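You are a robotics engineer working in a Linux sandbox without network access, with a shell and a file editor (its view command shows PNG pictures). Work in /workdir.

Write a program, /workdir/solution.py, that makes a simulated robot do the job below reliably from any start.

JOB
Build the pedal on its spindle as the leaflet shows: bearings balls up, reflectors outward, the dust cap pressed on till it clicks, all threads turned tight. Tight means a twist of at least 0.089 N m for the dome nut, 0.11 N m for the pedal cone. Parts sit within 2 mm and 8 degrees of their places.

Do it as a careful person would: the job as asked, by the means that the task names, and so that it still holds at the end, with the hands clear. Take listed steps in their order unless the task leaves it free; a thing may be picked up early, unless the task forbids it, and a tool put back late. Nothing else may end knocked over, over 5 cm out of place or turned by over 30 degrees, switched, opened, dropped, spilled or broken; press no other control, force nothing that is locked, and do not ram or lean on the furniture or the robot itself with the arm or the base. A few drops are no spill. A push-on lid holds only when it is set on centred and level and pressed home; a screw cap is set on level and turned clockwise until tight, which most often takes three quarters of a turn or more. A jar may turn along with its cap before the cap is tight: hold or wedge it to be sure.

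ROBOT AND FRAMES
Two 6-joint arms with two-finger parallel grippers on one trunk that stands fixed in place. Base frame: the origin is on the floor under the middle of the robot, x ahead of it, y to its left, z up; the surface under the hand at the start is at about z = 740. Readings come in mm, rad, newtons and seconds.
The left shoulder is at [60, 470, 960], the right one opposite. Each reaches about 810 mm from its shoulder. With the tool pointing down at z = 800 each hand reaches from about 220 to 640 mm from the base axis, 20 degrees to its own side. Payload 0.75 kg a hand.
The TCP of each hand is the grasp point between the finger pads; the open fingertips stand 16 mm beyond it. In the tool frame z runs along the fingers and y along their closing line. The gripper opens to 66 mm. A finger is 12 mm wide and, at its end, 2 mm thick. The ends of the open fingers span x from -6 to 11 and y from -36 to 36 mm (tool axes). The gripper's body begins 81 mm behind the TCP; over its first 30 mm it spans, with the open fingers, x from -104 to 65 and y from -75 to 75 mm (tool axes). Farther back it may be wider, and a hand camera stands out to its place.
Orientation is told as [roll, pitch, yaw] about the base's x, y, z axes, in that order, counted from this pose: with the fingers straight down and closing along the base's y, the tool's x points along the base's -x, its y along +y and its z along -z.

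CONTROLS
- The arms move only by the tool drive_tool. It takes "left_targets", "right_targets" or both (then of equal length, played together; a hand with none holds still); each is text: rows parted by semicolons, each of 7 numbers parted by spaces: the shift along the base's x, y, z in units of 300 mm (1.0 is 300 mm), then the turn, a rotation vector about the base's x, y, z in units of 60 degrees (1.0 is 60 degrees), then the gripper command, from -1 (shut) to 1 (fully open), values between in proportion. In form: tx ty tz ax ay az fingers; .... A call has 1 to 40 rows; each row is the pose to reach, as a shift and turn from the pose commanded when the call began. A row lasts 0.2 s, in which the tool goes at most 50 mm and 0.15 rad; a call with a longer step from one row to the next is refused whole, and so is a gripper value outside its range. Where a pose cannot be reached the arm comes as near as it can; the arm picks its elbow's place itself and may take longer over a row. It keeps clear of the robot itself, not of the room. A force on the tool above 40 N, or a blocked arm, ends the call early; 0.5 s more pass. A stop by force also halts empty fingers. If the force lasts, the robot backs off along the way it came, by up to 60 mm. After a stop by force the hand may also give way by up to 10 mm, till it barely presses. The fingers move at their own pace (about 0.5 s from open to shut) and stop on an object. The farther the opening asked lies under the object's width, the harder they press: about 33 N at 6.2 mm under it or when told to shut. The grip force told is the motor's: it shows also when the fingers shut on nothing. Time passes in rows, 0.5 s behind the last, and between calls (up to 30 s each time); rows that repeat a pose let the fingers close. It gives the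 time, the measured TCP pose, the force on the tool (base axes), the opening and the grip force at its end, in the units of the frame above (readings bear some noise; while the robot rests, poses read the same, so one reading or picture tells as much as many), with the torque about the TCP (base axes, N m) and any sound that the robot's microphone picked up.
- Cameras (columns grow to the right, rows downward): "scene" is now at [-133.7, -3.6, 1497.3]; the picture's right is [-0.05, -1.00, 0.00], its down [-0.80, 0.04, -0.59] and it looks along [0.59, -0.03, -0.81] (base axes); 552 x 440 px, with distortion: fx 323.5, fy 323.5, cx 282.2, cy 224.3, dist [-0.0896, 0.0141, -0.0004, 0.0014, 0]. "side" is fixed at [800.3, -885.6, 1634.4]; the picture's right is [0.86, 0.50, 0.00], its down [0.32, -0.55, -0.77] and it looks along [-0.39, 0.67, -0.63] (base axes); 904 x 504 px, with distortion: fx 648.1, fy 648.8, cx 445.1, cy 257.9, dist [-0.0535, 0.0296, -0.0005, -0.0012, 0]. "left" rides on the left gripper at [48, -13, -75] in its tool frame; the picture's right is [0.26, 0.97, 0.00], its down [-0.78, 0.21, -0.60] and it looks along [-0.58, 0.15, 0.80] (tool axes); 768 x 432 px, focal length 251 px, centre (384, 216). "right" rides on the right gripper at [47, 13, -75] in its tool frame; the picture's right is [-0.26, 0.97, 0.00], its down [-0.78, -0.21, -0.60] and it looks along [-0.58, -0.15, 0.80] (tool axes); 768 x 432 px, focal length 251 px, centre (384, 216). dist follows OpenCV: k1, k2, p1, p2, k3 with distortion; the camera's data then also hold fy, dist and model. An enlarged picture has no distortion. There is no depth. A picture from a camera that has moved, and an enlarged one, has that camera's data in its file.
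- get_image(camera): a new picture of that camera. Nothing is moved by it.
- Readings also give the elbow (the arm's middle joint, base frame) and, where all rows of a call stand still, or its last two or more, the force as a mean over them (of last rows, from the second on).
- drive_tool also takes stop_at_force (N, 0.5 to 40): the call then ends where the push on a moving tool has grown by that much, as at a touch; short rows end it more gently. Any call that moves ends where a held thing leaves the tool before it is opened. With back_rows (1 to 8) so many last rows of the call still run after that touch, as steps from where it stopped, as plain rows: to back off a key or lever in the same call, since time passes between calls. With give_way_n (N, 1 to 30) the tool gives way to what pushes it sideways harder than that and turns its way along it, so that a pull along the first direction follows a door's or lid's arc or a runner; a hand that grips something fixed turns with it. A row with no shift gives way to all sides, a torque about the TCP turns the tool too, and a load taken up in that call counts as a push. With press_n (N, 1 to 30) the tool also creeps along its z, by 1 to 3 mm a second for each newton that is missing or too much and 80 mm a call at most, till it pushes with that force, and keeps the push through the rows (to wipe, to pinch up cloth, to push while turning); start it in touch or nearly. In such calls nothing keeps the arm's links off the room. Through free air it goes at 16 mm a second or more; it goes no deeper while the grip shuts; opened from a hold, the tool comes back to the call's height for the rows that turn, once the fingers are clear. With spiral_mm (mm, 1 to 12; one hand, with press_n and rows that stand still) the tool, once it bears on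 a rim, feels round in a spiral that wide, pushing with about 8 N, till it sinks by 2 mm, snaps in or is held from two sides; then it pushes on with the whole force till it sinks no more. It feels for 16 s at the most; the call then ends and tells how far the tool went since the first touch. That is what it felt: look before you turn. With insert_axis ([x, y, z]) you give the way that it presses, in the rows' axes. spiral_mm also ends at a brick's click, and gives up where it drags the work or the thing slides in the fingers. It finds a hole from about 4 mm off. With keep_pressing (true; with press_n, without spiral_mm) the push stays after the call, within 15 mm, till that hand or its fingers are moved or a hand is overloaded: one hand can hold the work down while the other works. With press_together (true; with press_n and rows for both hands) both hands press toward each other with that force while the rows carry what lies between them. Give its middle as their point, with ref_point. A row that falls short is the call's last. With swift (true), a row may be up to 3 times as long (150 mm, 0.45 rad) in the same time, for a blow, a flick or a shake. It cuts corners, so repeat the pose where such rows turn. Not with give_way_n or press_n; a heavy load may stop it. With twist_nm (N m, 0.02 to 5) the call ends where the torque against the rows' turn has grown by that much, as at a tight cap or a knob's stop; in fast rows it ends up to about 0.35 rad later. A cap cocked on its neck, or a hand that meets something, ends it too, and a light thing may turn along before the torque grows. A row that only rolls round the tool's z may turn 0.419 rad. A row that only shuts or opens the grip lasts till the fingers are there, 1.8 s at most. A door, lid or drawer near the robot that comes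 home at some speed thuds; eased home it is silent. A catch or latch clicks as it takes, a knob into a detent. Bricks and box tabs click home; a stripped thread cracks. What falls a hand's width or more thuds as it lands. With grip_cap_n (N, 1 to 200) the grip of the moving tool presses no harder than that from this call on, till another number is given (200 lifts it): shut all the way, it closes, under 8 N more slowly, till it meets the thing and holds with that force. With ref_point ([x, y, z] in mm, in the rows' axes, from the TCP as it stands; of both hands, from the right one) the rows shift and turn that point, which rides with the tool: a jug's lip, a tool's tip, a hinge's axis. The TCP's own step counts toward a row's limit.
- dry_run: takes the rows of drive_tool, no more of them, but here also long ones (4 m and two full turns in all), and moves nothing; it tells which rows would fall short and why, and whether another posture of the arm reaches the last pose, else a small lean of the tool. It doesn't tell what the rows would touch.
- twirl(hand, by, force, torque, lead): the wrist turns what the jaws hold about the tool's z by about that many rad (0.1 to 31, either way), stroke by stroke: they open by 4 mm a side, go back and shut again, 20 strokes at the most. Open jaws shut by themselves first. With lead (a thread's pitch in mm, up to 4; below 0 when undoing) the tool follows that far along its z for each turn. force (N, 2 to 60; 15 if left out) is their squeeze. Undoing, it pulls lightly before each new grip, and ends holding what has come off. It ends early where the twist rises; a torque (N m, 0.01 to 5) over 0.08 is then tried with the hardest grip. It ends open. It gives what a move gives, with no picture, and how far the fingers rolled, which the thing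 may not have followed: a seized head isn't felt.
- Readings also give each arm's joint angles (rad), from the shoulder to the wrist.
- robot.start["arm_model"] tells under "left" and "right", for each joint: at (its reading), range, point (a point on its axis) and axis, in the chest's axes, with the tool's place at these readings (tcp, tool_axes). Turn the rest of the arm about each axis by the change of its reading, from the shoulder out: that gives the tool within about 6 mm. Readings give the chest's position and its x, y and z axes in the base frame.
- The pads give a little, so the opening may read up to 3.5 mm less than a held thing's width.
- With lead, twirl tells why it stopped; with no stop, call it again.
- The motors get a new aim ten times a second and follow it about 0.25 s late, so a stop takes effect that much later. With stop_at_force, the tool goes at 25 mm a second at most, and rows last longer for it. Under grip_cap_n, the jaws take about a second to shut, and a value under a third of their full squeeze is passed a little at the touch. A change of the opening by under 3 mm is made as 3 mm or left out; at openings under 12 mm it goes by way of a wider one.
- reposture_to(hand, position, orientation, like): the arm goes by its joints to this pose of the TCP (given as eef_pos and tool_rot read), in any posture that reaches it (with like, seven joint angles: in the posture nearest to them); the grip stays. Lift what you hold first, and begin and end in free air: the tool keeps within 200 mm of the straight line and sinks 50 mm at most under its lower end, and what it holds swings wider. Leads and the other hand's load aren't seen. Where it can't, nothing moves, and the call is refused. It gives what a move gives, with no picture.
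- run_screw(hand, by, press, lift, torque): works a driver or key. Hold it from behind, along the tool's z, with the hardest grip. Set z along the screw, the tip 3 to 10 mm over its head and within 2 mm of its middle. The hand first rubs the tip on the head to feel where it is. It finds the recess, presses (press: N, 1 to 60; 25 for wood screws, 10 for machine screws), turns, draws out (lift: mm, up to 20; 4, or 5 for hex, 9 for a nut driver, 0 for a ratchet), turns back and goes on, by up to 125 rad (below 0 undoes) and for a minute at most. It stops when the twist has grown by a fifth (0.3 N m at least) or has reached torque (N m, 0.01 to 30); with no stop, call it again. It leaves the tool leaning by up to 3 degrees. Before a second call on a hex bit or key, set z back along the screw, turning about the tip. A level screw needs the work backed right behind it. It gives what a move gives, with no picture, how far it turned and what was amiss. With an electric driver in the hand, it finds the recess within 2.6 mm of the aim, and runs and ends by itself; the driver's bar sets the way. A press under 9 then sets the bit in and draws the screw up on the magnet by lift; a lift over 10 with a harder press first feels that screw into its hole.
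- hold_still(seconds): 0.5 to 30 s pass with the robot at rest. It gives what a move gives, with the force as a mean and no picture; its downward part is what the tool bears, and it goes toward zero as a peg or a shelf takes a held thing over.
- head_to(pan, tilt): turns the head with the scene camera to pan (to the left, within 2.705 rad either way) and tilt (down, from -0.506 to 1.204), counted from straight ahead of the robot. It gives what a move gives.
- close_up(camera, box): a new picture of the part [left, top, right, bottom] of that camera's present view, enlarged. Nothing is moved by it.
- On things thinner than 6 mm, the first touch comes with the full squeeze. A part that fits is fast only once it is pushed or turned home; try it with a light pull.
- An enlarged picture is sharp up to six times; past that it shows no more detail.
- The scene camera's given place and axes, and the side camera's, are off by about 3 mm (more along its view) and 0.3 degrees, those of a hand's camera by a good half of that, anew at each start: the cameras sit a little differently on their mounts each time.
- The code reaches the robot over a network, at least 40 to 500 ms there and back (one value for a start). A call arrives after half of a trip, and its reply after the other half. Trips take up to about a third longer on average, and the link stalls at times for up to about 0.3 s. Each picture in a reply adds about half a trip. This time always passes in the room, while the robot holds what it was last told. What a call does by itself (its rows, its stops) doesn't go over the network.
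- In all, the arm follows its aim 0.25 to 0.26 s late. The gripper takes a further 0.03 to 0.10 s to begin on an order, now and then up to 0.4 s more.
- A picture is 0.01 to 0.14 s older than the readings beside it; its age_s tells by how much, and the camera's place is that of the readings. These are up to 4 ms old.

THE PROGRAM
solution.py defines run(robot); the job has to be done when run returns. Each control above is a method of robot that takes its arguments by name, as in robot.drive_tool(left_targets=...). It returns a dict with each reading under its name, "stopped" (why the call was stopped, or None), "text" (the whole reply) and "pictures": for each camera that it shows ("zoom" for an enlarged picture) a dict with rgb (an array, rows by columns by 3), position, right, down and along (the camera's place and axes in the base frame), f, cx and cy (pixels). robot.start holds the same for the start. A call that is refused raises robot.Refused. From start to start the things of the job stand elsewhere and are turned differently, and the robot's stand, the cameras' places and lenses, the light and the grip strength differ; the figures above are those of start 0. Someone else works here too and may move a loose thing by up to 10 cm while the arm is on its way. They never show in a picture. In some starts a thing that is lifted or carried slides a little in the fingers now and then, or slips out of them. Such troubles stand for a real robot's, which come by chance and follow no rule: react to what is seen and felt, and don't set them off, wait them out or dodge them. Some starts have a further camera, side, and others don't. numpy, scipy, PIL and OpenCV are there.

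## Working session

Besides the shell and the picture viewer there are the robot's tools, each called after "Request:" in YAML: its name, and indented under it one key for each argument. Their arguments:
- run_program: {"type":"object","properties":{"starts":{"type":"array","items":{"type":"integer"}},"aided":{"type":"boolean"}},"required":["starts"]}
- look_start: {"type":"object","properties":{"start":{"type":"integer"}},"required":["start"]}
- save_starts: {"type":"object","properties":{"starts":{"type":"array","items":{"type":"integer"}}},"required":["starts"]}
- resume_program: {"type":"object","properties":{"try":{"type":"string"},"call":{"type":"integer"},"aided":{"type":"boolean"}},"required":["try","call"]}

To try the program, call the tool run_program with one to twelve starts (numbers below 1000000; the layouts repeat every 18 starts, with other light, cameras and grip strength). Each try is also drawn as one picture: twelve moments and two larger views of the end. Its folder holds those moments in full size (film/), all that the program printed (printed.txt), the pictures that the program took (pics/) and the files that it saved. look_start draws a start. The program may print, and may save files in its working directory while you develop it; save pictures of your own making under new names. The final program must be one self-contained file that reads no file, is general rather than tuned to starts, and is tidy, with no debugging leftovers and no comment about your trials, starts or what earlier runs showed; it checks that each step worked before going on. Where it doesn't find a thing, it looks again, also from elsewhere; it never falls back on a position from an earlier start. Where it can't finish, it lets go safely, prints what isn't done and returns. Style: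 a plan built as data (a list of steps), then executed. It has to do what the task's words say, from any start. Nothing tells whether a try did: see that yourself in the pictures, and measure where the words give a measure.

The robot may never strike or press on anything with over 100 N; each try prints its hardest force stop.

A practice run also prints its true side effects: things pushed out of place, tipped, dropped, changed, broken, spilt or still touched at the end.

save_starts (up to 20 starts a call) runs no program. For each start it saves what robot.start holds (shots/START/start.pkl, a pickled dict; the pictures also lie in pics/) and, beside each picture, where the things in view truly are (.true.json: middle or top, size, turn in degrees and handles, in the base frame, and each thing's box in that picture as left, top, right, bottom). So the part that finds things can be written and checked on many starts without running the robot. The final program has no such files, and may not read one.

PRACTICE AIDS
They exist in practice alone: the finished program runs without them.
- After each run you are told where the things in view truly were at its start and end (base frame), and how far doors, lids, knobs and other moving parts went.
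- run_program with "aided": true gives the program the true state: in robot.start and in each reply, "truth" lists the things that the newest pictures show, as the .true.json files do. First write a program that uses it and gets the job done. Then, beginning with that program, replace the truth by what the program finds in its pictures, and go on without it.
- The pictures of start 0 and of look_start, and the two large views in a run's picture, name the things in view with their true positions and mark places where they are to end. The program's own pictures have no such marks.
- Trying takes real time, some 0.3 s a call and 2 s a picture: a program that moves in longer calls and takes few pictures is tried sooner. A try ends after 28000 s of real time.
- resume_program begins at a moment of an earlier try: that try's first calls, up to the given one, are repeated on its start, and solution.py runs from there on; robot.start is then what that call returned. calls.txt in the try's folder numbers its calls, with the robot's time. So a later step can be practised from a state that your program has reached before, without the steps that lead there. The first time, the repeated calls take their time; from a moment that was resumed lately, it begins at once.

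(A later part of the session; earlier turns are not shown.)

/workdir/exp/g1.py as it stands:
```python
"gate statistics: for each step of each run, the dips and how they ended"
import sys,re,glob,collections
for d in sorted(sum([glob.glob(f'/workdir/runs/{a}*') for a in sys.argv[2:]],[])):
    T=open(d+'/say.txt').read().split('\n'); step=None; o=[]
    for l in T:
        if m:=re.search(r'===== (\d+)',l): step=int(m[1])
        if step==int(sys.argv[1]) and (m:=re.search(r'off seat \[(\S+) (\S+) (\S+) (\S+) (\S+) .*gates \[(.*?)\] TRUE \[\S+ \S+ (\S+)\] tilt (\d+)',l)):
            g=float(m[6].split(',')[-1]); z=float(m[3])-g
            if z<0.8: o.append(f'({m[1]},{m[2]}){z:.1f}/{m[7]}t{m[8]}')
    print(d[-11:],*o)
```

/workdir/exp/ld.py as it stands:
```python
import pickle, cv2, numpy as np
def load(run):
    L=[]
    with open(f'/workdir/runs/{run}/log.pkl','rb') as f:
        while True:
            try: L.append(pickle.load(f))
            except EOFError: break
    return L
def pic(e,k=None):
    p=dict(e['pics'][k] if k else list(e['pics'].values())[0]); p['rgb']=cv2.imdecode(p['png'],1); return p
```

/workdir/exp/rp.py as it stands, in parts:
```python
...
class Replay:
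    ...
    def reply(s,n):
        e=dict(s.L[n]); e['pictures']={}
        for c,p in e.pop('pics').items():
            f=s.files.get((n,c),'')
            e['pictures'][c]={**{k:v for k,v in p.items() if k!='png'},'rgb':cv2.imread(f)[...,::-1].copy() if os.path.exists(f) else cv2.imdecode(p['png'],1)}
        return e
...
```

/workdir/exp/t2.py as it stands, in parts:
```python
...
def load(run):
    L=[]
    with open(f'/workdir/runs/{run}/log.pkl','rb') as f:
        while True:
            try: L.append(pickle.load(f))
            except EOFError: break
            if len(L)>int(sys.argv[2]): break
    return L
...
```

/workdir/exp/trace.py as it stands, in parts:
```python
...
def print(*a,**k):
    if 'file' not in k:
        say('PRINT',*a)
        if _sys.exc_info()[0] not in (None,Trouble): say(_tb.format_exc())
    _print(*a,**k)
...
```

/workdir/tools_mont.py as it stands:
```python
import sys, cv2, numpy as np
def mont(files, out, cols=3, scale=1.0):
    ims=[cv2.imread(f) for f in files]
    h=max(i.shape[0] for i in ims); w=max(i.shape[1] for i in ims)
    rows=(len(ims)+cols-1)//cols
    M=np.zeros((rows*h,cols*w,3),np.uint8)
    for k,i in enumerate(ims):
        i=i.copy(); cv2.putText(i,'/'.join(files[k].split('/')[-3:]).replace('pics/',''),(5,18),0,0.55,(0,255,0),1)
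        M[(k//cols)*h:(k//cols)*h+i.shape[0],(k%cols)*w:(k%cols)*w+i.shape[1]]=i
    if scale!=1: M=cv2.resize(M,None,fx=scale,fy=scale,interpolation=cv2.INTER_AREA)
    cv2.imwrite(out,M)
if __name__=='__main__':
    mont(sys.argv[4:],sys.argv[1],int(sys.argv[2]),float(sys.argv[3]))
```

```bash
cd /workdir && cat exp/trace.py exp/e10.py exp/e12.py | cut -c1-240
```

```text
# ---- tracing (development only)
import traceback as _tb
K6=np.array([1,1,1,57.3,57.3,57.3])
def _f(v,n=1): return '['+' '.join(f'{x:.{n}f}' for x in np.ravel(v))+']'
def _hs(h): return f"lean{np.degrees(np.arccos(min(1,-h[2,2])))*(1 if h[2,0]<=0 else -1):.0f} az{np.degrees(np.arctan2(-h[0,1],h[1,1])):.0f}"
def _tr(part,frame):
    c=[t for t in Rec.truth if part.name.split()[-1] in t['name']]
    if not c: return ''
    t=min(c,key=lambda t:norm(t['centre']-carry(frame,part.shape.bounds[0]))); j=[u for u in Rec.truth if 'spindle' in u['name']]
    return 'TRUE '+_f(np.array(t['centre'])-([*j[0]['centre'][:2],740] if j else 0),0)+f" tilt {t['tilt']} yaw {wrap(t['yaw']-(j[0]['yaw'] if j else 0),360):.0f}"
def _wrap(cls,name,before=None,after=None):
    fn=getattr(cls,name)
    def w(self,*a,**k):
        st=before(self,*a,**k) if before else None
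        r=fn(self,*a,**k)
        if after: after(self,r,st,*a,**k)
        return r
    setattr(cls,name,w)
def _draw(sight,bodies,others,tag,k=-1):
    p=sight.pictures[k]; im=cv2.cvtColor(p.rgb,cv2.COLOR_RGB2BGR)
    for b in bodies:
        for u in sight.samples(b,p,[*bodies,*others])[1]: cv2.circle(im,tuple(int(v) for v in np.round(u*16)),14,(0,255,0),-1,cv2.LINE_AA,4)
    _os.makedirs('ov',exist_ok=True); cv2.imwrite(f'ov/{Rec.n:04d}_{tag}.jpg',im,[1,80])
def _look(b,sight,h0,arm,anchor,*a,**k):
    say(f' look {anchor.name or "mat"} {anchor.support:.2f}',_f(difference(arm.hand,h0)*K6)); _draw(sight,[anchor],b.bodies(),'w',0)
_wrap(Bench,'look',lambda b,arm,*a,**k:arm.hand,_look)
def _refit(b,r,st,sight,part,*a,**k):
    say(f'  refit {part.name} {r.support:.2f}',_f(difference(r.pose,part.pose)*K6)); _draw(sight,[r],b.bodies(part),'r')
_wrap(Bench,'refit',None,_refit)
def _match(b,r,st,part,sight,*a,**k):
    say(f'  match {part.name} {r.support:.2f}',_f(r.place,0),f'tilt {tilt_of(r.pose)/DEG:.0f}'); _draw(sight,[r],b.bodies(part),'m'+part.name[:3])
_wrap(Bench,'match',None,_match)
_so=settle_on
def settle_on(sight,bodies,mover,others=(),**k):
    p=mover.pose; r=_so(sight,bodies,mover,others,**k)
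    if norm(sight.pose[:3,3])<150:
        say(f'  inhand {getattr(mover,"name","mount")} {r:.2f}',_f(difference(mover.pose,p)*K6),'at',_f(mover.pose[:3,3])); _draw(sight,bodies,others,'h')
    return r
def _plan(p,m,t,*a,**k):
    if m: say(f'PLAN {p.part.name}: {m.arm.name} w{m.grip.width} pitch{m.pitch/DEG:.0f} pick {_hs(p.part.pose@m.hold)} put {_hs(m.goal@m.hold)} at {_f(m.goal[:3,3],0)} final={m.final} cost {m.cost:.1f} cpu {_time.process_time()-t:.1f}')
for _n in('next_move','towing','putting_away'): _wrap(Planner,_n,lambda *a,**k:_time.process_time(),_plan)
_wrap(Arm,'settle',lambda *a,**k:Rec.n,lambda arm,r,n,goal,point=(0,0,FINGER_TIP),*a,**k:say(f'  settle {Rec.n-n}',_f(arm.miss(goal,point)*K6)))
_wrap(Arm,'glide',None,lambda arm,r,n,goal,*a,**k:say('  glide',_f(arm.miss(goal,(0,0,12))*K6),'F',_f(arm.read('wrist_force'),0),arm.gap,*([f"push {-k['push'][2]:.0f} z {carry(arm.hand,(3.5,0,16.5))[2]-740:.1f}"] if 'push' in k else [])))
_wrap(Arm,'set_fingers',lambda arm,*a,**k:arm.hand,lambda arm,r,h,o,**k:say(f'  fingers {o:.1f} -> {arm.gap} {arm.read("gripper_force")}N',_f(difference(arm.hand,h)*K6)))
_wrap(Fitter,'inspect',None,lambda w,seat,st,*a,**k:say('  >> off seat',_f(difference(w.arm.hand@w.arm.load.pose,w.seat)*K6),'gates',[round(g.z-w.step.z,1) for g in w.step.gates],_tr(w.arm.part,w.arm.hand@w.arm.load.pose)))
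_wrap(Worker,'travel',lambda *a:_time.process_time(),lambda w,r,t,goal:say('  travel',_f(goal[:3,3],0),'miss',_f(w.arm.miss(goal,(0,0,0))*K6,0),f'cpu {_time.process_time()-t:.1f}'))
_wrap(Arm,'go_home',None,lambda arm,r,st:say('  bands',_f(arm.bands.errors*1e3)))
_wrap(Fitter,'unseated',None,lambda w,r,st,h:say(f'  SEATED {r:.1f} from {h:.0f}',w.part.name,f'{w.part.support:.2f}',_f(difference(w.part.pose,w.seat)*K6),_tr(w.part,w.part.pose)))
_wrap(Fitter,'push_down',None,lambda w,r,st,goal,*a:say('  NOTE pushed',_f(w.arm.miss(goal,(0,0,16))*K6),_f(w.arm.read('wrist_force'),0)))
_wrap(Arm,'roll',None,lambda arm,r,st,angle,*a,**k:say(f'  roll {angle:.2f} q6 {arm.q[5]:.3f} tw {arm.twist:.2f}',arm.gap,r or ''))
def _trouble(self,msg): Exception.__init__(self,msg); say('TROUBLE',msg)
Trouble.__init__=_trouble
class _P(_pickle.Pickler):
    def persistent_id(s,o):
        if isinstance(o,Rec): return 'robot'
        if isinstance(o,type) and globals().get(o.__name__) is o and o.__module__==Body.__module__: return o.__name__
        return _IDS.get(id(o))
_OBJ={n:v for n,v in list(globals().items()) if isinstance(v,Kind)}; _OBJ.update({n+'.s':v.shape for n,v in list(_OBJ.items())}); _OBJ.update({f'mat{i}':k[0] for i,k in enumerate(KIT)}); _IDS={id(v):n for n,v in _OBJ.items()}
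def snapshot(bench,tag):
    Rec.since=Rec.n
    for l in [bench.lens]+[a.lens for a in bench.arms]: l.rgb=l.light=l.tensor=None
    for a in bench.arms: a.reply={k:v for k,v in a.reply.items() if k!='pictures'}
    with open(f'snap_{Rec.n}.pkl','wb') as f: _P(f).dump((bench,tag,Rec.n))
    say(f'===== {tag} {PLAN[tag].title} real {_time.time()-_T0:.0f} cpu {_time.process_time():.0f}')
def restore(robot,path):
    class U(_pickle.Unpickler):
        def persistent_load(s,n): return robot if n=='robot' else _OBJ.get(n) or globals()[n]
    bench,tag,Rec.n=U(open('/workdir/runs/'+path,'rb')).load(); return bench,tag
_wrap(Worker,'carry_out',lambda w:snapshot(w.bench,PLAN.index(w.step)))
_wrap(Fitter,'recover',lambda w,a:say('RECOVER',a,_tr(w.part,w.part.pose)))
_wrap(Worker,'put_down',lambda w:w.arm.part,lambda w,r,part:say('  PUT',_f(part.place,0),f'tilt {tilt_of(part.pose)/DEG:.0f}',_tr(part,part.pose)))
def _track(b,r,st): say('TRACK',*[_f(difference(l.pose,p)[[0,1,5]]*[1,1,57.3],0) for l,p in zip([b.jig,*b.ground.mats],st)],'jig at',_f(b.jig.place[:2],0),f'{yaw_of(b.jig.pose)/DEG:.0f}',[(t['centre'][:2],t['yaw']) for t in Rec.truth if 'sp
_SUP=[]
_wrap(Finder,'refine',None,lambda f,r,st,*a,**k:_SUP.append(round(float(r.support),2)))
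_wrap(Bench,'track_landmarks',lambda b:[_SUP.clear()]and[l.pose for l in [b.jig,*b.ground.mats]],_track)
_print=print
def print(*a,**k):
    if 'file' not in k:
        say('PRINT',*a)
        if _sys.exc_info()[0] not in (None,Trouble): say(_tb.format_exc())
    _print(*a,**k)
_wrap(Screwer,'turn_home',None,lambda w,r,st:say('  NOTE turn_home',r,f'turns {w.turns:.2f}',_tr(w.part,w.part.pose)))
_wrap(Screwer,'stroke',None,lambda w,r,st:say('  stroke',bool(r),f'turns {w.turns:.2f}',_f(w.offset),_tr(w.part,w.part.pose)))
_wrap(Screwer,'tighten',None,lambda w,r,st:say('  NOTE tighten',r,f'{w.arm.twist:.2f}',_tr(w.part,w.part.pose)))
_run=run
def run(robot):
    try: _run(Rec(robot))
    except Exception: say(_tb.format_exc())
def run(robot):
    robot=Rec(robot); path,*last=open('/workdir/exp/snap.txt').read().split(); b,tag=restore(robot,path)
    try:
        for step in PLAN[tag:int(last[0])+1 if last else None]:
            if not step.worker(b,step).carry_out(): break
    except Exception: say(_tb.format_exc())
```

```bash
cd /workdir/exp && for s in 8 9; do echo step $s; python3 g1.py $s 041 039 2>&1 | cut -c1-330; done; grep -h "PLAN reflector" ../runs/041*/say.txt | cut -c1-130
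```

```text
step 8
/039_start1 (-0.3,-1.0)-6.1/134t0
039_start11 (-0.4,-0.8)-5.3/137t0
039_start13
/039_start2
/039_start3 (-1.3,-0.9)-6.8/134t1
/039_start4 (-2.1,0.5)-7.5/133t1 (-1.6,0.1)-5.6/135t0
/039_start5 (1.9,-0.3)-2.7/139t1 (1.6,-0.0)-7.0/133t2
/039_start7 (-0.3,-1.1)-6.2/134t1
041_start54 (-0.3,-1.4)-4.3/136t1
041_start56 (-0.5,-0.3)-5.9/135t1
041_start60 (-0.4,-0.8)-8.9/132t1
041_start62 (-0.5,-0.9)-5.1/136t1
041_start63 (-0.4,-1.0)-6.9/134t1
041_start64 (-1.0,-0.8)-5.3/135t1
041_start66
041_start67 (-0.5,-0.6)-3.5/137t1
041_start68 (-0.1,-0.1)-4.2/137t0
041_start69 (-0.7,0.9)-4.6/137t1
041_start70 (-0.4,-1.3)-4.9/135t1
041_start71 (-0.7,-0.5)-6.9/135t1
step 9
/039_start1 (-1.9,1.7)-7.0/133t7 (-1.7,-0.1)-6.9/132t8
039_start11 (-0.7,-0.4)-7.5/135t1
039_start13
/039_start2
/039_start3 (1.7,-0.8)-4.7/136t0 (2.7,-1.3)-7.5/133t1 (2.2,-0.8)-5.9/134t1 (1.7,-0.7)-5.0/135t1 (2.1,0.9)-1.0/140t1 (2.4,-1.0)-6.1/133t1 (1.0,-0.2)0.3/140t1 (2.6,-1.2)-7.3/133t1 (2.1,-1.2)-6.7/134t1 (2.1,-1.3)-6.3/134t0 (2.9,-1.1)-8.2/133t0 (0.8,-1.0)-4.0/137t0
/039_start4 (0.2,-1.0)-4.5/135t0
/039_start5 (-0.6,0.1)-3.4/137t1
/039_start7 (0.1,1.4)-4.7/136t0
041_start54 (0.1,-0.4)-5.1/136t0
041_start56 (-0.3,-1.8)-6.8/133t3 (-0.3,-1.5)-6.3/134t2
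041_start60 (-0.8,-0.8)-4.8/136t1
041_start62 (-0.7,-0.1)-6.5/135t1
041_start63 (-0.6,-0.6)-6.8/134t2
041_start64 (-0.6,-0.0)-4.8/136t1
041_start66
041_start67 (-0.6,-0.1)-7.9/133t1
041_start68 (-1.1,-0.7)-5.6/136t1
041_start69 (2.0,-0.2)-1.2/140t3 (0.2,0.2)-1.0/140t0 (2.0,-0.2)-1.1/140t2 (1.6,-2.2)-1.3/140t0 (2.1,-0.4)-1.4/140t0 (0.9,-1.0)-1.1/140t1 (2.0,-1.1)-1.6/140t1 (1.8,-2.1)-1.7/140t1 (1.3,-0.1)-2.3/140t1 (1.2,0.0)-10.8/143t27
041_start70 (-0.5,-0.2)-4.9/136t1
041_start71 (-0.1,-0.6)-4.8/136t1
[424] PLAN reflector: right w12.7 pitch0 pick lean-0 az83 put lean0 az95 at [298 -52 791] final=True cost 0.2 cpu 0.0
[464] PLAN reflector: right w12.7 pitch5 pick lean5 az83 put lean5 az95 at [290 31 791] final=True cost 0.4 cpu 0.0
[508] PLAN reflector: right w12.7 pitch10 pick lean10 az78 put lean10 az69 at [338 28 791] final=True cost 0.6 cpu 0.0
[549] PLAN reflector: right w12.7 pitch0 pick lean-0 az77 put lean0 az69 at [308 -49 791] final=True cost 0.2 cpu 0.0
[485] PLAN reflector: right w12.7 pitch10 pick lean10 az88 put lean10 az21 at [373 5 791] final=True cost 0.8 cpu 0.0
[540] PLAN reflector: right w12.7 pitch0 pick lean0 az88 put lean0 az21 at [296 -24 791] final=True cost 0.3 cpu 0.0
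[419] PLAN reflector: right w12.7 pitch0 pick lean0 az87 put lean0 az72 at [293 -38 791] final=True cost 0.2 cpu 0.0
[458] PLAN reflector: right w12.7 pitch10 pick lean10 az88 put lean10 az72 at [318 41 791] final=True cost 0.7 cpu 0.0
[419] PLAN reflector: right w12.7 pitch0 pick lean0 az91 put lean0 az102 at [365 -74 791] final=True cost 0.3 cpu 0.0
[453] PLAN reflector: right w12.7 pitch5 pick lean5 az91 put lean5 az102 at [347 6 791] final=True cost 0.6 cpu 0.0
[613] PLAN reflector: right w12.7 pitch0 pick lean0 az88 put lean0 az11 at [288 -16 791] final=True cost 0.3 cpu 0.0
[656] PLAN reflector: right w12.7 pitch5 pick lean5 az87 put lean5 az11 at [369 0 791] final=True cost 0.7 cpu 0.0
[680] PLAN reflector: right w12.7 pitch5 pick lean5 az88 put lean5 az11 at [369 0 791] final=True cost 0.7 cpu 0.0
[497] PLAN reflector: right w12.7 pitch0 pick lean0 az90 put lean0 az43 at [291 -38 791] final=True cost 0.2 cpu 0.0
[538] PLAN reflector: right w12.7 pitch10 pick lean10 az89 put lean10 az43 at [352 19 791] final=True cost 0.7 cpu 0.0
[601] PLAN reflector: right w12.7 pitch20 pick lean20 az101 put lean20 az56 at [376 9 791] final=True cost 2.8 cpu 0.0
[642] PLAN reflector: right w12.7 pitch-10 pick lean-10 az-76 put lean-10 az56 at [329 -59 791] final=True cost 1.9 cpu 0.0
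[609] PLAN reflector: left w12.7 pitch-40 pick lean-40 az94 put lean-40 az-18 at [309 159 791] final=True cost 4.8 cpu 0.0
[662] PLAN reflector: right w12.7 pitch5 pick lean5 az93 put lean5 az90 at [260 50 740] final=False cost 2.5 cpu 1.2
[691] PLAN reflector: left w12.7 pitch0 pick lean-1 az-90 put lean-0 az-18 at [387 133 791] final=True cost 0.1 cpu 0.0
[1020] PLAN reflector: left w12.7 pitch-40 pick lean-40 az98 put lean-40 az162 at [387 133 791] final=True cost 5.1 cpu 0.0
[1053] PLAN reflector: right w12.7 pitch5 pick lean5 az97 put lean5 az90 at [260 50 740] final=False cost 2.5 cpu 1.2
[1083] PLAN reflector: left w12.7 pitch-40 pick lean-40 az97 put lean-40 az162 at [387 133 791] final=True cost 5.3 cpu 0.0
[1116] PLAN reflector: right w12.7 pitch5 pick lean5 az97 put lean5 az90 at [260 50 740] final=False cost 2.5 cpu 1.2
[1119] PLAN reflector: right w12.7 pitch5 pick lean4 az98 put lean5 az90 at [260 50 740] final=False cost 2.5 cpu 1.3
[1148] PLAN reflector: left w12.7 pitch-40 pick lean-40 az96 put lean-40 az162 at [387 133 791] final=True cost 5.3 cpu 0.0
[1181] PLAN reflector: left w12.7 pitch-45 pick lean-40 az97 put lean-45 az162 at [387 133 791] final=True cost 5.1 cpu 0.0
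[547] PLAN reflector: right w12.7 pitch0 pick lean0 az86 put lean0 az38 at [275 -53 791] final=True cost 0.2 cpu 0.0
[591] PLAN reflector: right w12.7 pitch5 pick lean5 az90 put lean5 az38 at [340 -2 791] final=True cost 0.5 cpu 0.0
[555] PLAN reflector: right w12.7 pitch-10 pick lean-10 az-81 put lean-10 az72 at [337 -58 791] final=True cost 1.6 cpu 0.0
[603] PLAN reflector: right w12.7 pitch10 pick lean10 az99 put lean10 az72 at [363 21 791] final=True cost 1.4 cpu 0.0
```

```bash
cd /workdir && cat exp/cut.sh; exp/cut.sh 041_start69 690 790 'look|bands' | cut -c1-170 | head -120
```

```text
#!/bin/bash
# cut.sh RUN a b [drop-regex]: log lines of calls a..b
awk -F'[][]' -v a=$2 -v b=$3 '$2+0>=a && $2+0<=b' /workdir/runs/$1/say.txt | grep -vE "^ |${4:-look|inhand|refit}" | cut -c1-150
[691]   refit reflector 0.71 [0.2 -1.9 -0.5 0.7 -0.2 -0.2]
[691]   PUT [259 50 739] tilt 1 TRUE [-88 -96 30] tilt 2 yaw 108
[691] PLAN reflector: left w12.7 pitch0 pick lean-1 az-90 put lean-0 az-18 at [387 133 791] final=True cost 0.1 cpu 0.0
[692]   travel [300 -480 1010] miss [1 -0 1 0 0 -0] cpu 0.0
[695]   travel [259 45 870] miss [-1 -1 -1 -0 -0 -0] cpu 0.0
[697]   refit reflector 0.90 [1.3 0.4 0.2 0.5 -0.1 0.7]
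[698]   glide [-0.2 -0.5 2.3 -0.1 0.1 0.2] F [2 -4 4] 20.3
[700]   refit reflector 0.85 [-0.2 0.1 0.7 0.2 0.1 0.1]
[700]   settle 0 [0.2 -0.9 1.3 0.1 0.2 0.4]
[701]   glide [-0.2 -1.6 0.8 0.1 -0.1 -0.1] F [1 -4 5] 20.3
[703]   refit reflector 0.86 [-0.1 0.7 0.1 -0.1 -0.0 -0.1]
[706]   settle 3 [-0.4 0.7 -0.8 0.2 -0.1 -0.3]
[707]   fingers 9.2 -> 12.2 11.7N [1.6 -2.8 2.7 -0.4 -0.2 -0.2]
[708]   glide [-0.8 1.9 -1.7 0.2 0.1 -0.1] F [1 -0 -8] 12.2
[709]   inhand reflector 0.86 [-1.0 -1.6 -0.1 1.5 -0.0 0.1] at [6.6 -1.6 68.8]
[710]   travel [393 132 942] miss [1 2 1 0 -0 0] cpu 0.1
[712]   inhand reflector 0.88 [-0.1 0.1 0.1 -0.1 -0.2 0.1] at [6.6 -1.5 68.9]
[712]   refit tread block 0.70 [-1.0 -0.4 0.0 -0.2 -0.1 -1.5]
[712]   >> off seat [1.3 -0.7 80.1 0.0 0.2 1.2] gates [60.0] TRUE [39 -15 161] tilt 0 yaw 179
[713]   glide [0.3 -0.8 1.4 -0.2 -0.1 -0.3] F [2 -2 5] 12.2
[722]   settle 9 [-0.2 -0.2 0.4 -0.1 0.3 -0.1]
[724]   inhand reflector 0.86 [0.1 0.1 -0.1 -0.1 0.0 -0.0] at [6.6 -1.5 68.8]
[724]   refit tread block 0.75 [-1.0 -0.1 0.0 0.0 -0.2 -1.2]
[724]   >> off seat [1.0 -0.8 62.5 -0.5 -0.4 -0.4] gates [60.0] TRUE [38 -14 144] tilt 1 yaw 178
[725]   settle 1 [0.1 0.2 0.4 0.2 0.1 -0.0]
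[727]   inhand reflector 0.88 [0.1 0.0 -0.2 0.0 -0.0 0.0] at [6.7 -1.5 68.7]
[727]   refit tread block 0.76 [-1.1 -0.1 0.0 0.1 -0.2 -1.1]
[727]   >> off seat [0.6 -0.5 62.6 -0.4 -0.4 -0.0] gates [60.0] TRUE [38 -14 144] tilt 1 yaw 178
[727]   settle 0 [-0.2 0.0 0.4 0.2 0.1 0.0]
[731]   inhand reflector 0.85 [-3.6 0.0 -0.4 0.0 -3.6 0.1] at [3.0 -1.5 68.5]
[731]   refit tread block 0.80 [-0.5 -0.4 -0.0 0.1 -0.0 -1.3]
[731]   >> off seat [2.0 -0.2 58.8 -1.2 -3.4 0.1] gates [60.0] TRUE [38 -14 140] tilt 3 yaw 178
[732]   glide [0.3 -0.2 -1.1 -0.2 -0.2 -0.1] F [0 1 -8] 12.2
[744]   settle 12 [-0.1 -0.4 -0.0 0.4 -0.1 -0.2]
[746]   inhand reflector 0.86 [-0.2 -0.0 -0.2 0.0 -0.3 0.1] at [2.8 -1.5 68.3]
[746]   refit tread block 0.76 [-0.9 -0.1 0.0 0.0 -0.2 -1.1]
[746]   >> off seat [1.0 -0.6 62.9 -0.6 -0.1 -0.1] gates [60.0] TRUE [39 -14 144] tilt 1 yaw 178
[751]   settle 5 [-0.2 0.1 -0.5 0.2 -0.2 0.1]
[753]   inhand reflector 0.85 [0.0 0.1 -0.1 -0.1 -0.0 0.0] at [2.8 -1.4 68.4]
[753]   refit tread block 0.77 [-0.9 -0.1 0.0 0.0 -0.2 -1.1]
[753]   >> off seat [0.5 -0.7 63.6 -0.5 -0.1 -0.1] gates [60.0] TRUE [38 -14 145] tilt 1 yaw 178
[753]   settle 0 [-0.3 0.2 -0.6 0.2 -0.2 0.1]
[757]   inhand reflector 0.84 [-1.0 0.2 -0.4 -0.2 -1.0 -0.1] at [1.8 -1.3 68.1]
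[757]   refit tread block 0.78 [-0.7 -0.5 -0.0 0.1 -0.0 -1.3]
[757]   >> off seat [0.2 0.2 59.0 -0.0 -0.6 0.2] gates [60.0] TRUE [38 -14 140] tilt 0 yaw 178
[758]   glide [-0.9 0.5 -3.5 0.3 0.3 -0.1] F [1 -2 -7] 12.2
[759]   glide [1.2 -1.1 1.1 0.2 -0.3 -0.2] F [0 -1 4] 12.2
[768]   settle 9 [-0.3 0.2 -1.9 -0.1 -0.2 -0.1]
[770]   inhand reflector 0.84 [-0.2 0.1 -0.2 -0.1 -0.2 0.0] at [1.6 -1.2 67.8]
[770]   refit tread block 0.77 [-0.9 -0.2 0.0 0.0 -0.2 -1.1]
[770]   >> off seat [1.0 -0.6 65.0 -0.2 -0.1 -0.1] gates [60.0] TRUE [39 -14 146] tilt 0 yaw 178
[776]   settle 6 [0.1 -0.4 0.1 0.1 -0.1 -0.0]
[778]   inhand reflector 0.83 [0.0 0.1 -0.2 -0.2 -0.0 -0.0] at [1.6 -1.1 67.8]
[778]   refit tread block 0.83 [-0.9 -0.1 0.0 0.0 -0.2 -1.1]
[778]   >> off seat [0.3 0.2 62.8 -0.4 -0.2 -0.1] gates [60.0] TRUE [38 -13 144] tilt 0 yaw 178
[778]   settle 0 [-0.0 -0.3 0.2 0.1 -0.1 0.1]
[782]   inhand reflector 0.81 [-2.2 0.2 -0.6 -0.2 -2.2 -0.1] at [-0.6 -1.0 67.4]
[782]   refit tread block 0.78 [-0.7 -0.3 -0.0 0.1 -0.1 -1.2]
[782]   >> off seat [2.0 -0.2 58.9 -0.7 -2.2 0.0] gates [60.0] TRUE [39 -14 140] tilt 2 yaw 178
[783]   glide [-0.6 0.9 -2.7 0.3 0.3 0.1] F [-0 0 -9] 12.2
[784]   glide [-0.4 -0.0 -1.8 0.3 0.1 -0.1] F [-14 12 -4] 12.2
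[789]   settle 5 [-0.1 0.3 -1.1 -0.1 -0.1 -0.0]
```

```bash
cd /workdir && ls runs/041_start69/ | head -30; ls runs/041_start69/ov | sed -n '1,1000p' | grep -E "^07(3|5|8)" ; python3 tools_mont.py v/m.png 2 1.0 runs/041_start69/ov/0731_h.jpg runs/041_start69/ov/0731_r.jpg runs/041_start69/ov/0727_h.jpg runs/041_start69/ov/0727_r.jpg
```

```text
calls.txt
film
film.png
log.pkl
ov
pics
printed.txt
say.txt
snap_0.pkl
snap_109.pkl
snap_13.pkl
snap_14.pkl
snap_228.pkl
snap_345.pkl
snap_450.pkl
snap_496.pkl
snap_609.pkl
snap_662.pkl
solution.py
0731_h.jpg
0731_r.jpg
0731_w.jpg
0753_h.jpg
0753_r.jpg
0753_w.jpg
0757_h.jpg
0757_r.jpg
0757_w.jpg
0782_h.jpg
0782_r.jpg
0782_w.jpg
```

View /workdir/v/m.png

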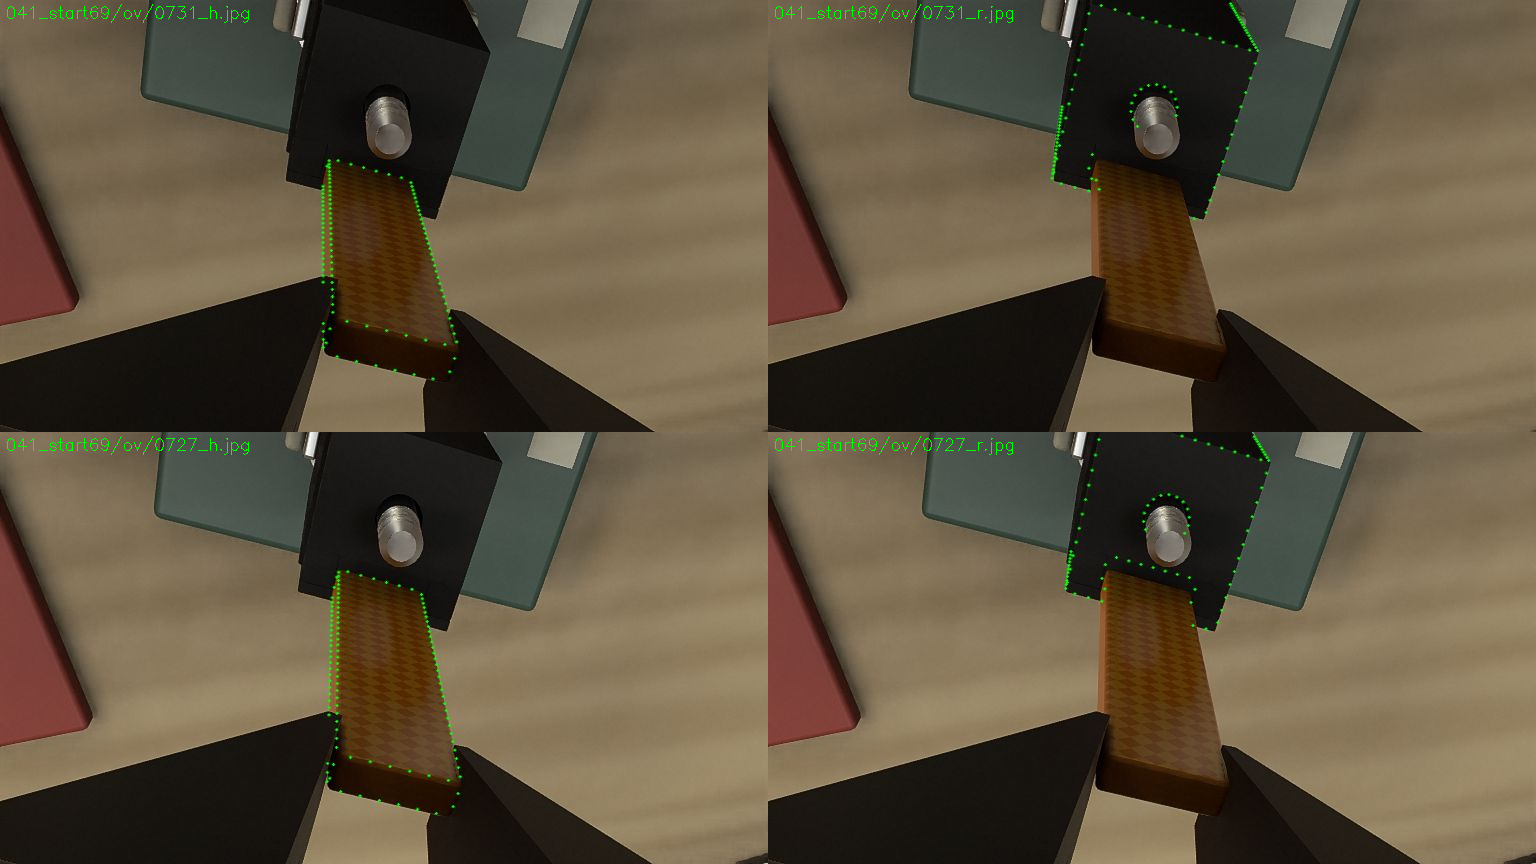

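```bash
cd /workdir && ls runs/041_start69/pics | grep -E "^7(2[4-7]|3[01]|57|82)" ; python3 - <<'E'
import cv2,numpy as np,glob
ims=[]
for n in (727,731,757,782):
    f=sorted(glob.glob(f'/workdir/runs/041_start69/pics/{n}_*.png'))[0]
    im=cv2.imread(f).astype(np.float32)[60:260,240:500]
    im=cv2.GaussianBlur(im,(0,0),0.8)
    im=np.clip((im-8)*6,0,255).astype(np.uint8)
    ims.append(cv2.resize(im,None,fx=2.8,fy=2.8,interpolation=cv2.INTER_CUBIC))
cv2.imwrite('/workdir/v/m.png',np.vstack([np.hstack(ims[:2]),np.hstack(ims[2:])]))
E
```

```text
724_right.json
724_right.png
725_zoom.json
725_zoom.png
782_left.json
782_left.pngTraceback (most recent call last):
  File "<stdin>", line 4, in <module>
IndexError: list index out of range
```

View /workdir/v/m.png

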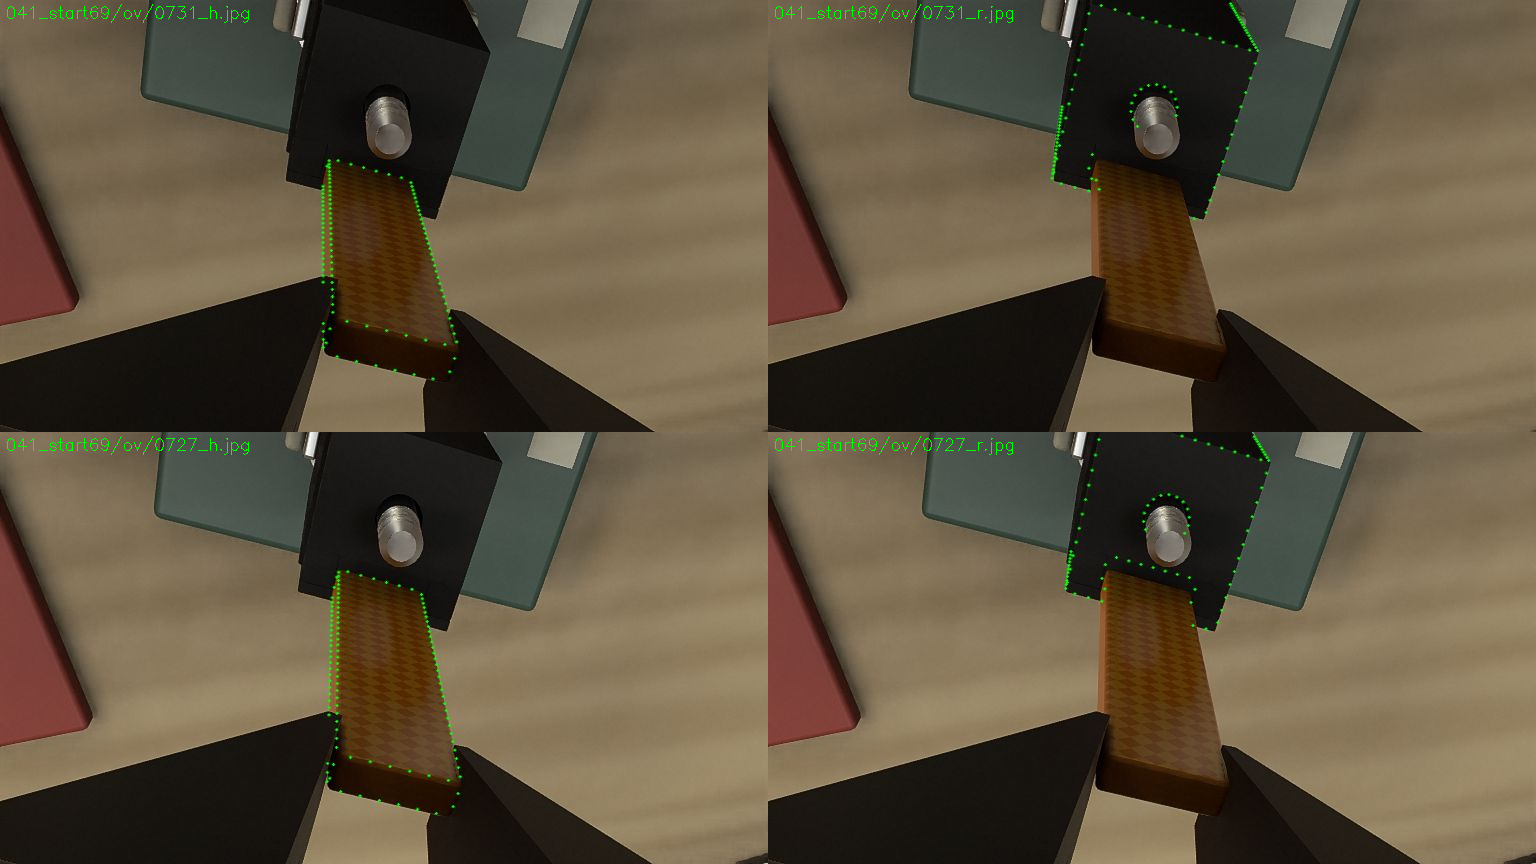

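```bash
cd /workdir && cat exp/rp.py | head -50; sed -n 1,60p exp/harness.py | cut -c1-200; cat exp/dump.py | head -40
```

```text
"robot that replays a logged run"
import sys,os,glob,pickle,cv2
sys.path.insert(0,'/workdir/exp')
from ld import load
class Replay:
    class Refused(Exception): pass
    def __init__(s,run): s.run=run; s.L={e['n']:e for e in load(run)}; s.n=min(s.L); s.index(); s.start=s.reply(s.n)
    def index(s):
        s.files={}; F=sorted(glob.glob(f'/workdir/runs/{s.run}/pics/*.png'),key=lambda f:int(os.path.basename(f).split('_')[0]))
        for c in('zoom','left','right','scene','side'): s.files.update(zip([(n,c) for n,e in s.L.items() if c in e['pics']],[f for f in F if f.endswith(c+'.png')]))
    def reply(s,n):
        e=dict(s.L[n]); e['pictures']={}
        for c,p in e.pop('pics').items():
            f=s.files.get((n,c),'')
            e['pictures'][c]={**{k:v for k,v in p.items() if k!='png'},'rgb':cv2.imread(f)[...,::-1].copy() if os.path.exists(f) else cv2.imdecode(p['png'],1)}
        return e
    def __getattr__(s,name):
        if name.startswith('__'): raise AttributeError(name)
        def call(**kw):
            s.n+=1
            if s.L[s.n]['call']!=name: raise KeyError(f'diverged at {s.n}: {name} for {s.L[s.n]["call"]}')
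            return s.reply(s.n)
        return call


# ================= development harness
import os as _os, pickle as _pickle, time as _time, sys as _sys
START = int(_os.getcwd().split('start')[-1]) if 'start' in _os.getcwd() else -1
_T0 = _time.time()
np.set_printoptions(suppress=True, linewidth=200, precision=2)
cv2.setNumThreads(1)
def say(*a):
    with open('say.txt', 'a') as f: print(f'[{Rec.n}]', *a, file=f)
class Rec:
    n = since = 0
    truth = []
    def __init__(s, robot):
        s._r = robot; s.start = robot.start; s.Refused = robot.Refused; s._rec('start', {}, robot.start)
    def _rec(s, name, kw, r):
        e = {k: v for k, v in r.items() if k != 'pictures'}; e.update(call=name, kw=kw, n=Rec.n, real=_time.time() - _T0, cpu=_time.process_time())
        e['pics'] = {c: {**{k: v for k, v in p.items() if k != 'rgb'}, 'png': cv2.imencode('.jpg', p['rgb'], [cv2.IMWRITE_JPEG_QUALITY, 93, cv2.IMWRITE_JPEG_SAMPLING_FACTOR, cv2.IMWRITE_JPEG_SAMPLING_
        if 'truth' in r: Rec.truth = r['truth']
        with open('log.pkl', 'ab') as f: _pickle.dump(e, f)
    def __getattr__(s, name):
        def call(**kw):
            if _os.path.exists('STOP') or _os.path.exists('/workdir/STOP'): raise KeyError('stopped by hand')
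            if _time.time() - _T0 > 10000 or Rec.n - Rec.since > 750: raise KeyError('out of real time')
            r = getattr(s._r, name)(**kw); Rec.n += 1; s._rec(name, kw, r)
            odd = [l for l in r['text'].split('\n') if not l.startswith(('left', 'right', 'time_s', 'chest', 'head', 'stops so far'))] if name not in ('get_image', 'close_up') else []
            if odd: say('  !', name, ' | '.join(odd)[:400])
            return r
        return call
"replays runs with their own program and dumps the worker before each look of interest: dumps/RUN/N_method.pkl"
from rp import *
for run in sys.argv[1:]:
    d=f'/workdir/dumps/{run}'; os.system(f'rm -rf {d}'); os.makedirs(d); os.chdir(d)
    G={'__name__':'__main__'}; exec(compile(open(f'/workdir/runs/{run}/solution.py').read(),'sol','exec'),G)
    G['_draw']=lambda *a,**k:None
    def rec(s,name,kw,r):
        if 'truth' in r: G['Rec'].truth=r['truth']
        if G['Rec'].n>1800: raise KeyError
    G['Rec']._rec=rec
    def dumper(name):
        def f(w,*a,**k):
            b=getattr(w,'bench',w)
            for arm in b.arms: arm.reply={k:v for k,v in arm.reply.items() if k!='pictures'}
            with open(f"{G['Rec'].n:04d}_{name}.pkl",'wb') as f: G['_P'](f).dump((w,a,k))
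        return f
    for c,name in(('Fitter','inspect'),('Fitter','unseated'),('Worker','travel'),('Bench','study'),('Bench','track_landmarks'),('Fitter','recover')): G['_wrap'](G[c],name,dumper(name))
    G['run'](Replay(run))
```

```bash
cd /workdir/exp && python3 - <<'E'
from rp import *
import numpy as np
R=Replay('041_start69'); ims=[]
for n in (712,727,731,757):
    im=R.reply(n)['pictures']['zoom']['rgb'][...,::-1].astype(np.float32)[40:260,220:520]
    im=cv2.GaussianBlur(im,(0,0),0.8)
    im=np.clip((im-8)*6,0,255).astype(np.uint8)
    ims.append(cv2.resize(im,None,fx=2.4,fy=2.4,interpolation=cv2.INTER_CUBIC))
cv2.imwrite('/workdir/v/m.png',np.vstack([np.hstack(ims[:2]),np.hstack(ims[2:])]))
E
```

```text
(no output)
```

View /workdir/v/m.png

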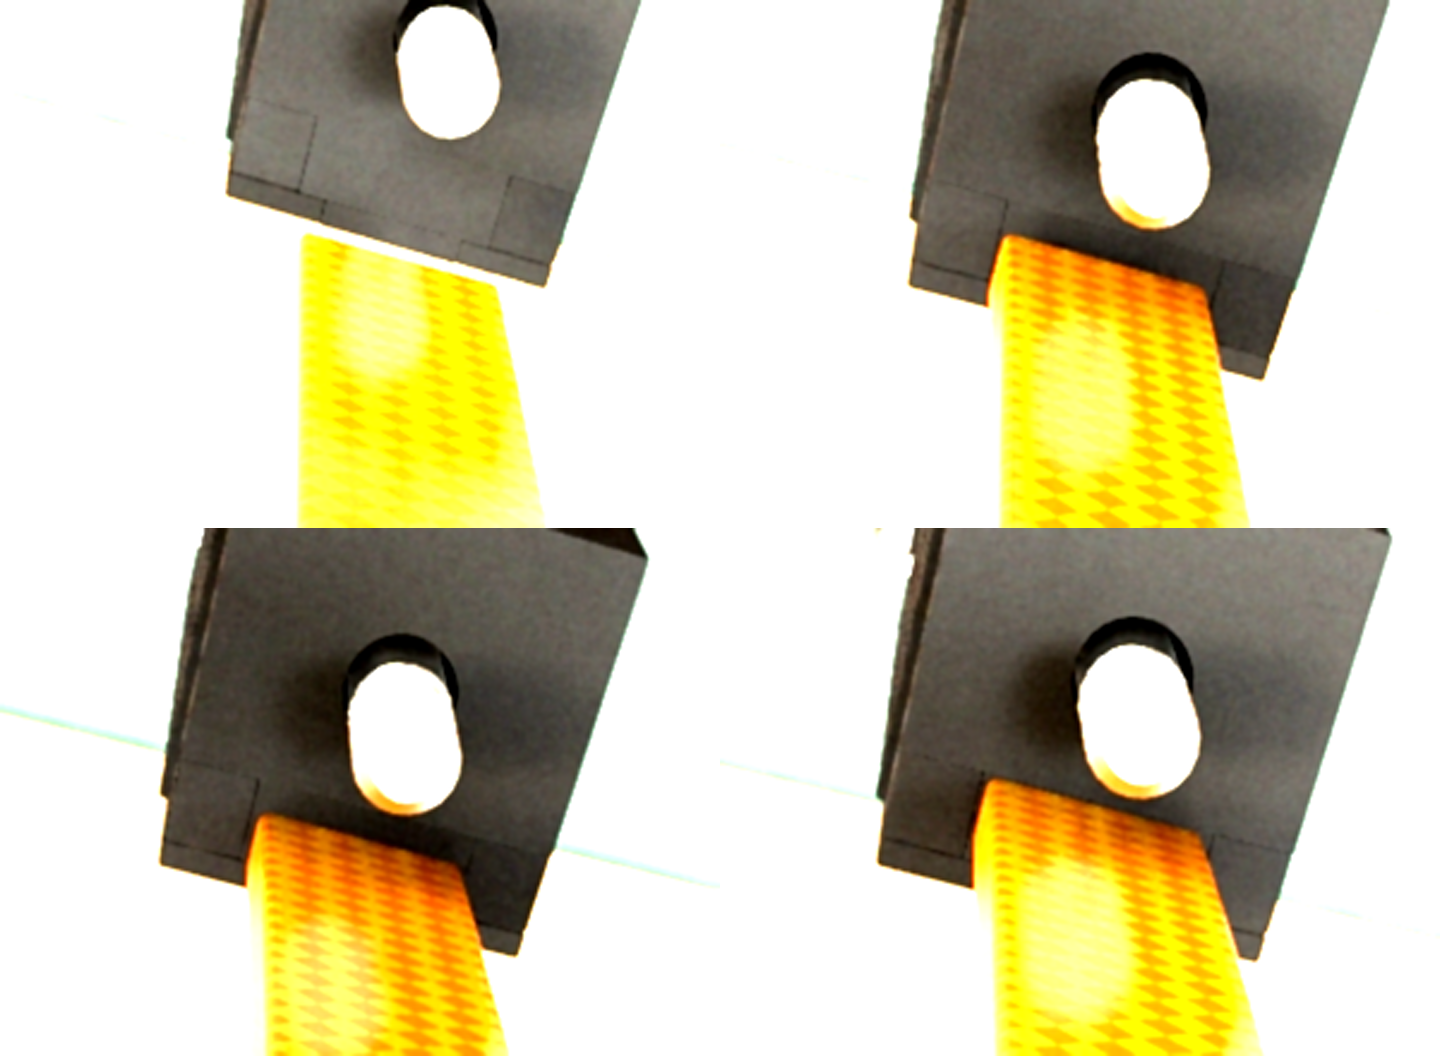

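```bash
cd /workdir && exp/cut.sh 041_start69 496 609 'look|bands|settle|glide|inhand' | cut -c1-170 | head -70; cd exp; python3 - <<'E'
from rp import *
import glob,json
for d in sorted(glob.glob('/workdir/shots/*')):
    fs=glob.glob(d+'/pics/*scene*.true.json')
    if fs:
        T=json.load(open(fs[0])); T=T if isinstance(T,list) else T.get('things',T)
        print(d[-3:],[(t['name'],t['tilt']) for t in T if abs(t.get('tilt',0))>5])
E
```

```text
[496] ===== 7 fit the second tread block real 733 cpu 51
[496] PLAN tread block: left w24.0 pitch0 pick lean-0 az-38 put lean-0 az-18 at [378 136 785] final=True cost 0.2 cpu 0.0
[498]   travel [322 403 881] miss [-1 0 2 0 0 0] cpu 0.0
[500]   refit tread block 0.90 [0.0 -2.0 1.3 -0.2 0.0 91.3]
[500] PLAN tread block: left w24.0 pitch0 pick lean-0 az53 put lean-0 az-18 at [378 136 785] final=True cost 0.3 cpu 0.0
[501]   travel [321 406 883] miss [0 -1 -0 0 -0 0] cpu 0.0
[503]   refit tread block 0.91 [-0.3 0.6 -0.8 0.1 0.2 -0.3]
[506]   refit tread block 0.86 [-0.0 -0.1 -0.1 -0.1 -0.1 0.0]
[510]   refit tread block 0.88 [-0.0 -0.0 0.1 0.1 0.1 -0.0]
[513]   fingers 20.5 -> 23.2 9.4N [0.3 0.3 0.0 -0.0 0.0 -0.1]
[516]   ! drive_tool heard: thud | stopped in row 12 (left hand): the held thing left the tool; the commanded pose is now the measured one
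[516] TROUBLE stopped in row 12 (left hand): the held thing left the tool; the commanded pose is now the measured one
[516] PRINT fit the second tread block: stopped in row 12 (left hand): the held thing left the tool; the commanded pose is now the measured one
[516] RECOVER 1 TRUE [-51 136 21] tilt 90 yaw 14
[517]   fingers 32.0 -> 31.9 0.1N [0.3 -0.5 -0.3 -0.1 -0.1 0.0]
[519]   travel [300 480 1010] miss [1 -1 -1 0 0 -0] cpu 0.0
[525] TRACK [0 0 0] [0 0 0] [0 0 0] jig at [348 146] 162 [([347.0, 144.0], 162.0)] [0.27, 0.31, 0.18, 0.47, 0.58, 0.6]
[527]   match tread block 0.29 [300 278 750] tilt 17
[528]   match tread block 0.23 [293 276 749] tilt 0
[529]   match tread block 0.26 [291 262 749] tilt 0
[530]   match tread block 0.20 [270 273 749] tilt 0
[531]   match tread block 0.68 [263 284 765] tilt 91
[531] PLAN tread block: left w24.0 pitch50 pick lean-41 az-6 put lean50 az-18 at [378 136 785] final=True cost 6.7 cpu 0.0
[533]   travel [373 272 819] miss [-1 -1 2 -0 -0 0] cpu 0.0
[535]   refit tread block 0.72 [0.2 1.1 -4.2 178.2 -19.7 -0.9]
[535] PLAN tread block: left w24.0 pitch50 pick lean-40 az-7 put lean50 az-120 at [439 89 740] final=False cost 7.3 cpu 0.9
[536]   travel [372 273 816] miss [-1 -0 1 -0 -0 -0] cpu 0.0
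[538]   refit tread block 0.74 [-0.1 0.0 -0.1 -0.0 -0.0 -0.0]
[541]   refit tread block 0.71 [0.3 -0.5 -0.2 -0.9 -0.0 0.4]
[544]   refit tread block 0.63 [0.0 0.2 -0.2 0.1 -0.1 -0.2]
[546]   fingers 20.5 -> 23.2 9.1N [0.2 -0.0 -0.2 -0.0 -0.1 -0.1]
[549]   travel [442 94 831] miss [-3 -1 2 0 0 0] cpu 0.1
[556]   fingers 32.0 -> 32.2 0.0N [0.2 0.4 -0.3 0.1 -0.1 0.0]
[559]   refit tread block 0.68 [-0.7 -1.7 0.2 -0.4 -0.1 0.9]
[559]   PUT [442 87 740] tilt 0 TRUE [95 -58 33] tilt 180 yaw -101
[559] PLAN tread block: left w24.0 pitch0 pick lean-0 az61 put lean-0 az-18 at [378 136 785] final=True cost 0.4 cpu 0.0
[560]   travel [444 91 873] miss [-1 1 -3 0 0 0] cpu 0.0
[562]   refit tread block 0.82 [-0.4 -0.5 0.7 0.4 0.4 -0.3]
[565]   refit tread block 0.78 [0.3 0.1 -0.3 -0.0 0.0 0.0]
[569]   refit tread block 0.79 [0.1 0.1 -0.1 0.1 -0.0 -0.1]
[571]   fingers 20.5 -> 23.2 9.3N [0.7 -0.2 -0.1 -0.2 -0.2 -0.0]
[574]   travel [382 135 952] miss [0 -1 3 -0 -0 -0] cpu 0.2
[576]   refit studded plate 0.79 [-0.0 -0.1 0.0 0.0 -0.0 -0.8]
[576]   >> off seat [0.7 3.2 96.1 0.2 0.0 1.0] gates [77.6] TRUE [32 -9 175] tilt 180 yaw -180
[587]   refit studded plate 0.75 [0.1 -0.1 0.0 0.1 -0.0 -0.7]
[587]   >> off seat [0.9 -1.3 80.1 -0.4 0.0 -0.1] gates [77.6] TRUE [32 -13 159] tilt 180 yaw 179
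[591]   refit studded plate 0.73 [0.1 -0.1 0.0 0.1 -0.0 -0.7]
[591]   >> off seat [1.3 -0.8 80.0 -0.4 0.1 -0.1] gates [77.6] TRUE [32 -12 159] tilt 180 yaw 179
[594]   refit studded plate 0.73 [0.2 0.0 0.0 0.0 -0.0 -1.0]
[594]   >> off seat [0.7 -0.4 80.0 -0.2 0.1 0.2] gates [77.6] TRUE [32 -12 159] tilt 180 yaw 179
[597]   refit studded plate 0.65 [0.2 -0.1 0.0 -0.0 -0.0 -0.9]
[597]   >> off seat [-1.0 0.7 73.6 0.4 0.9 0.1] gates [77.6] TRUE [31 -11 152] tilt 179 yaw 179
[604]   fingers 32.0 -> 31.9 0.0N [-0.7 1.3 -0.3 0.2 0.2 -0.1]
[607]   refit tread block 0.69 [-1.0 0.4 0.2 0.0 -0.3 -0.1]
[607]   SEATED 0.7 from 1 tread block 0.69 [-1.0 0.4 0.2 0.0 -0.3 -0.1] TRUE [30 -11 78] tilt 180 yaw 179
[608]   travel [300 480 1010] miss [-1 1 1 0 -0 0] cpu 0.0
[609] ===== 8 fit the first reflector real 953 cpu 107
[609] PLAN reflector: left w12.7 pitch-40 pick lean-40 az94 put lean-40 az-18 at [309 159 791] final=True cost 4.8 cpu 0.0
s/0 []
s/1 [('studded end plate', 6)]
/10 [('studded end plate', 12)]
/11 [('pedal cone', 42)]
/12 []
/13 [('studded end plate', 7), ('pedal cone', 180)]
/14 [('studded end plate', 11)]
/15 [('studded end plate', 100)]
/16 []
/17 []
/19 [('studded end plate', 6)]
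s/2 [('studded end plate', 18), ('pedal cone', 90)]
/20 [('studded end plate', 18), ('pedal cone', 90)]
s/3 []
s/4 [('studded end plate', 6), ('pedal cone', 38)]
s/5 [('studded end plate', 7), ('pedal cone', 90)]
s/6 [('pedal cone', 35)]
s/7 [('studded end plate', 100), ('pedal cone', 30)]
s/8 [('studded end plate', 7)]
s/9 [('studded end plate', 17), ('pedal cone', 43)]
```

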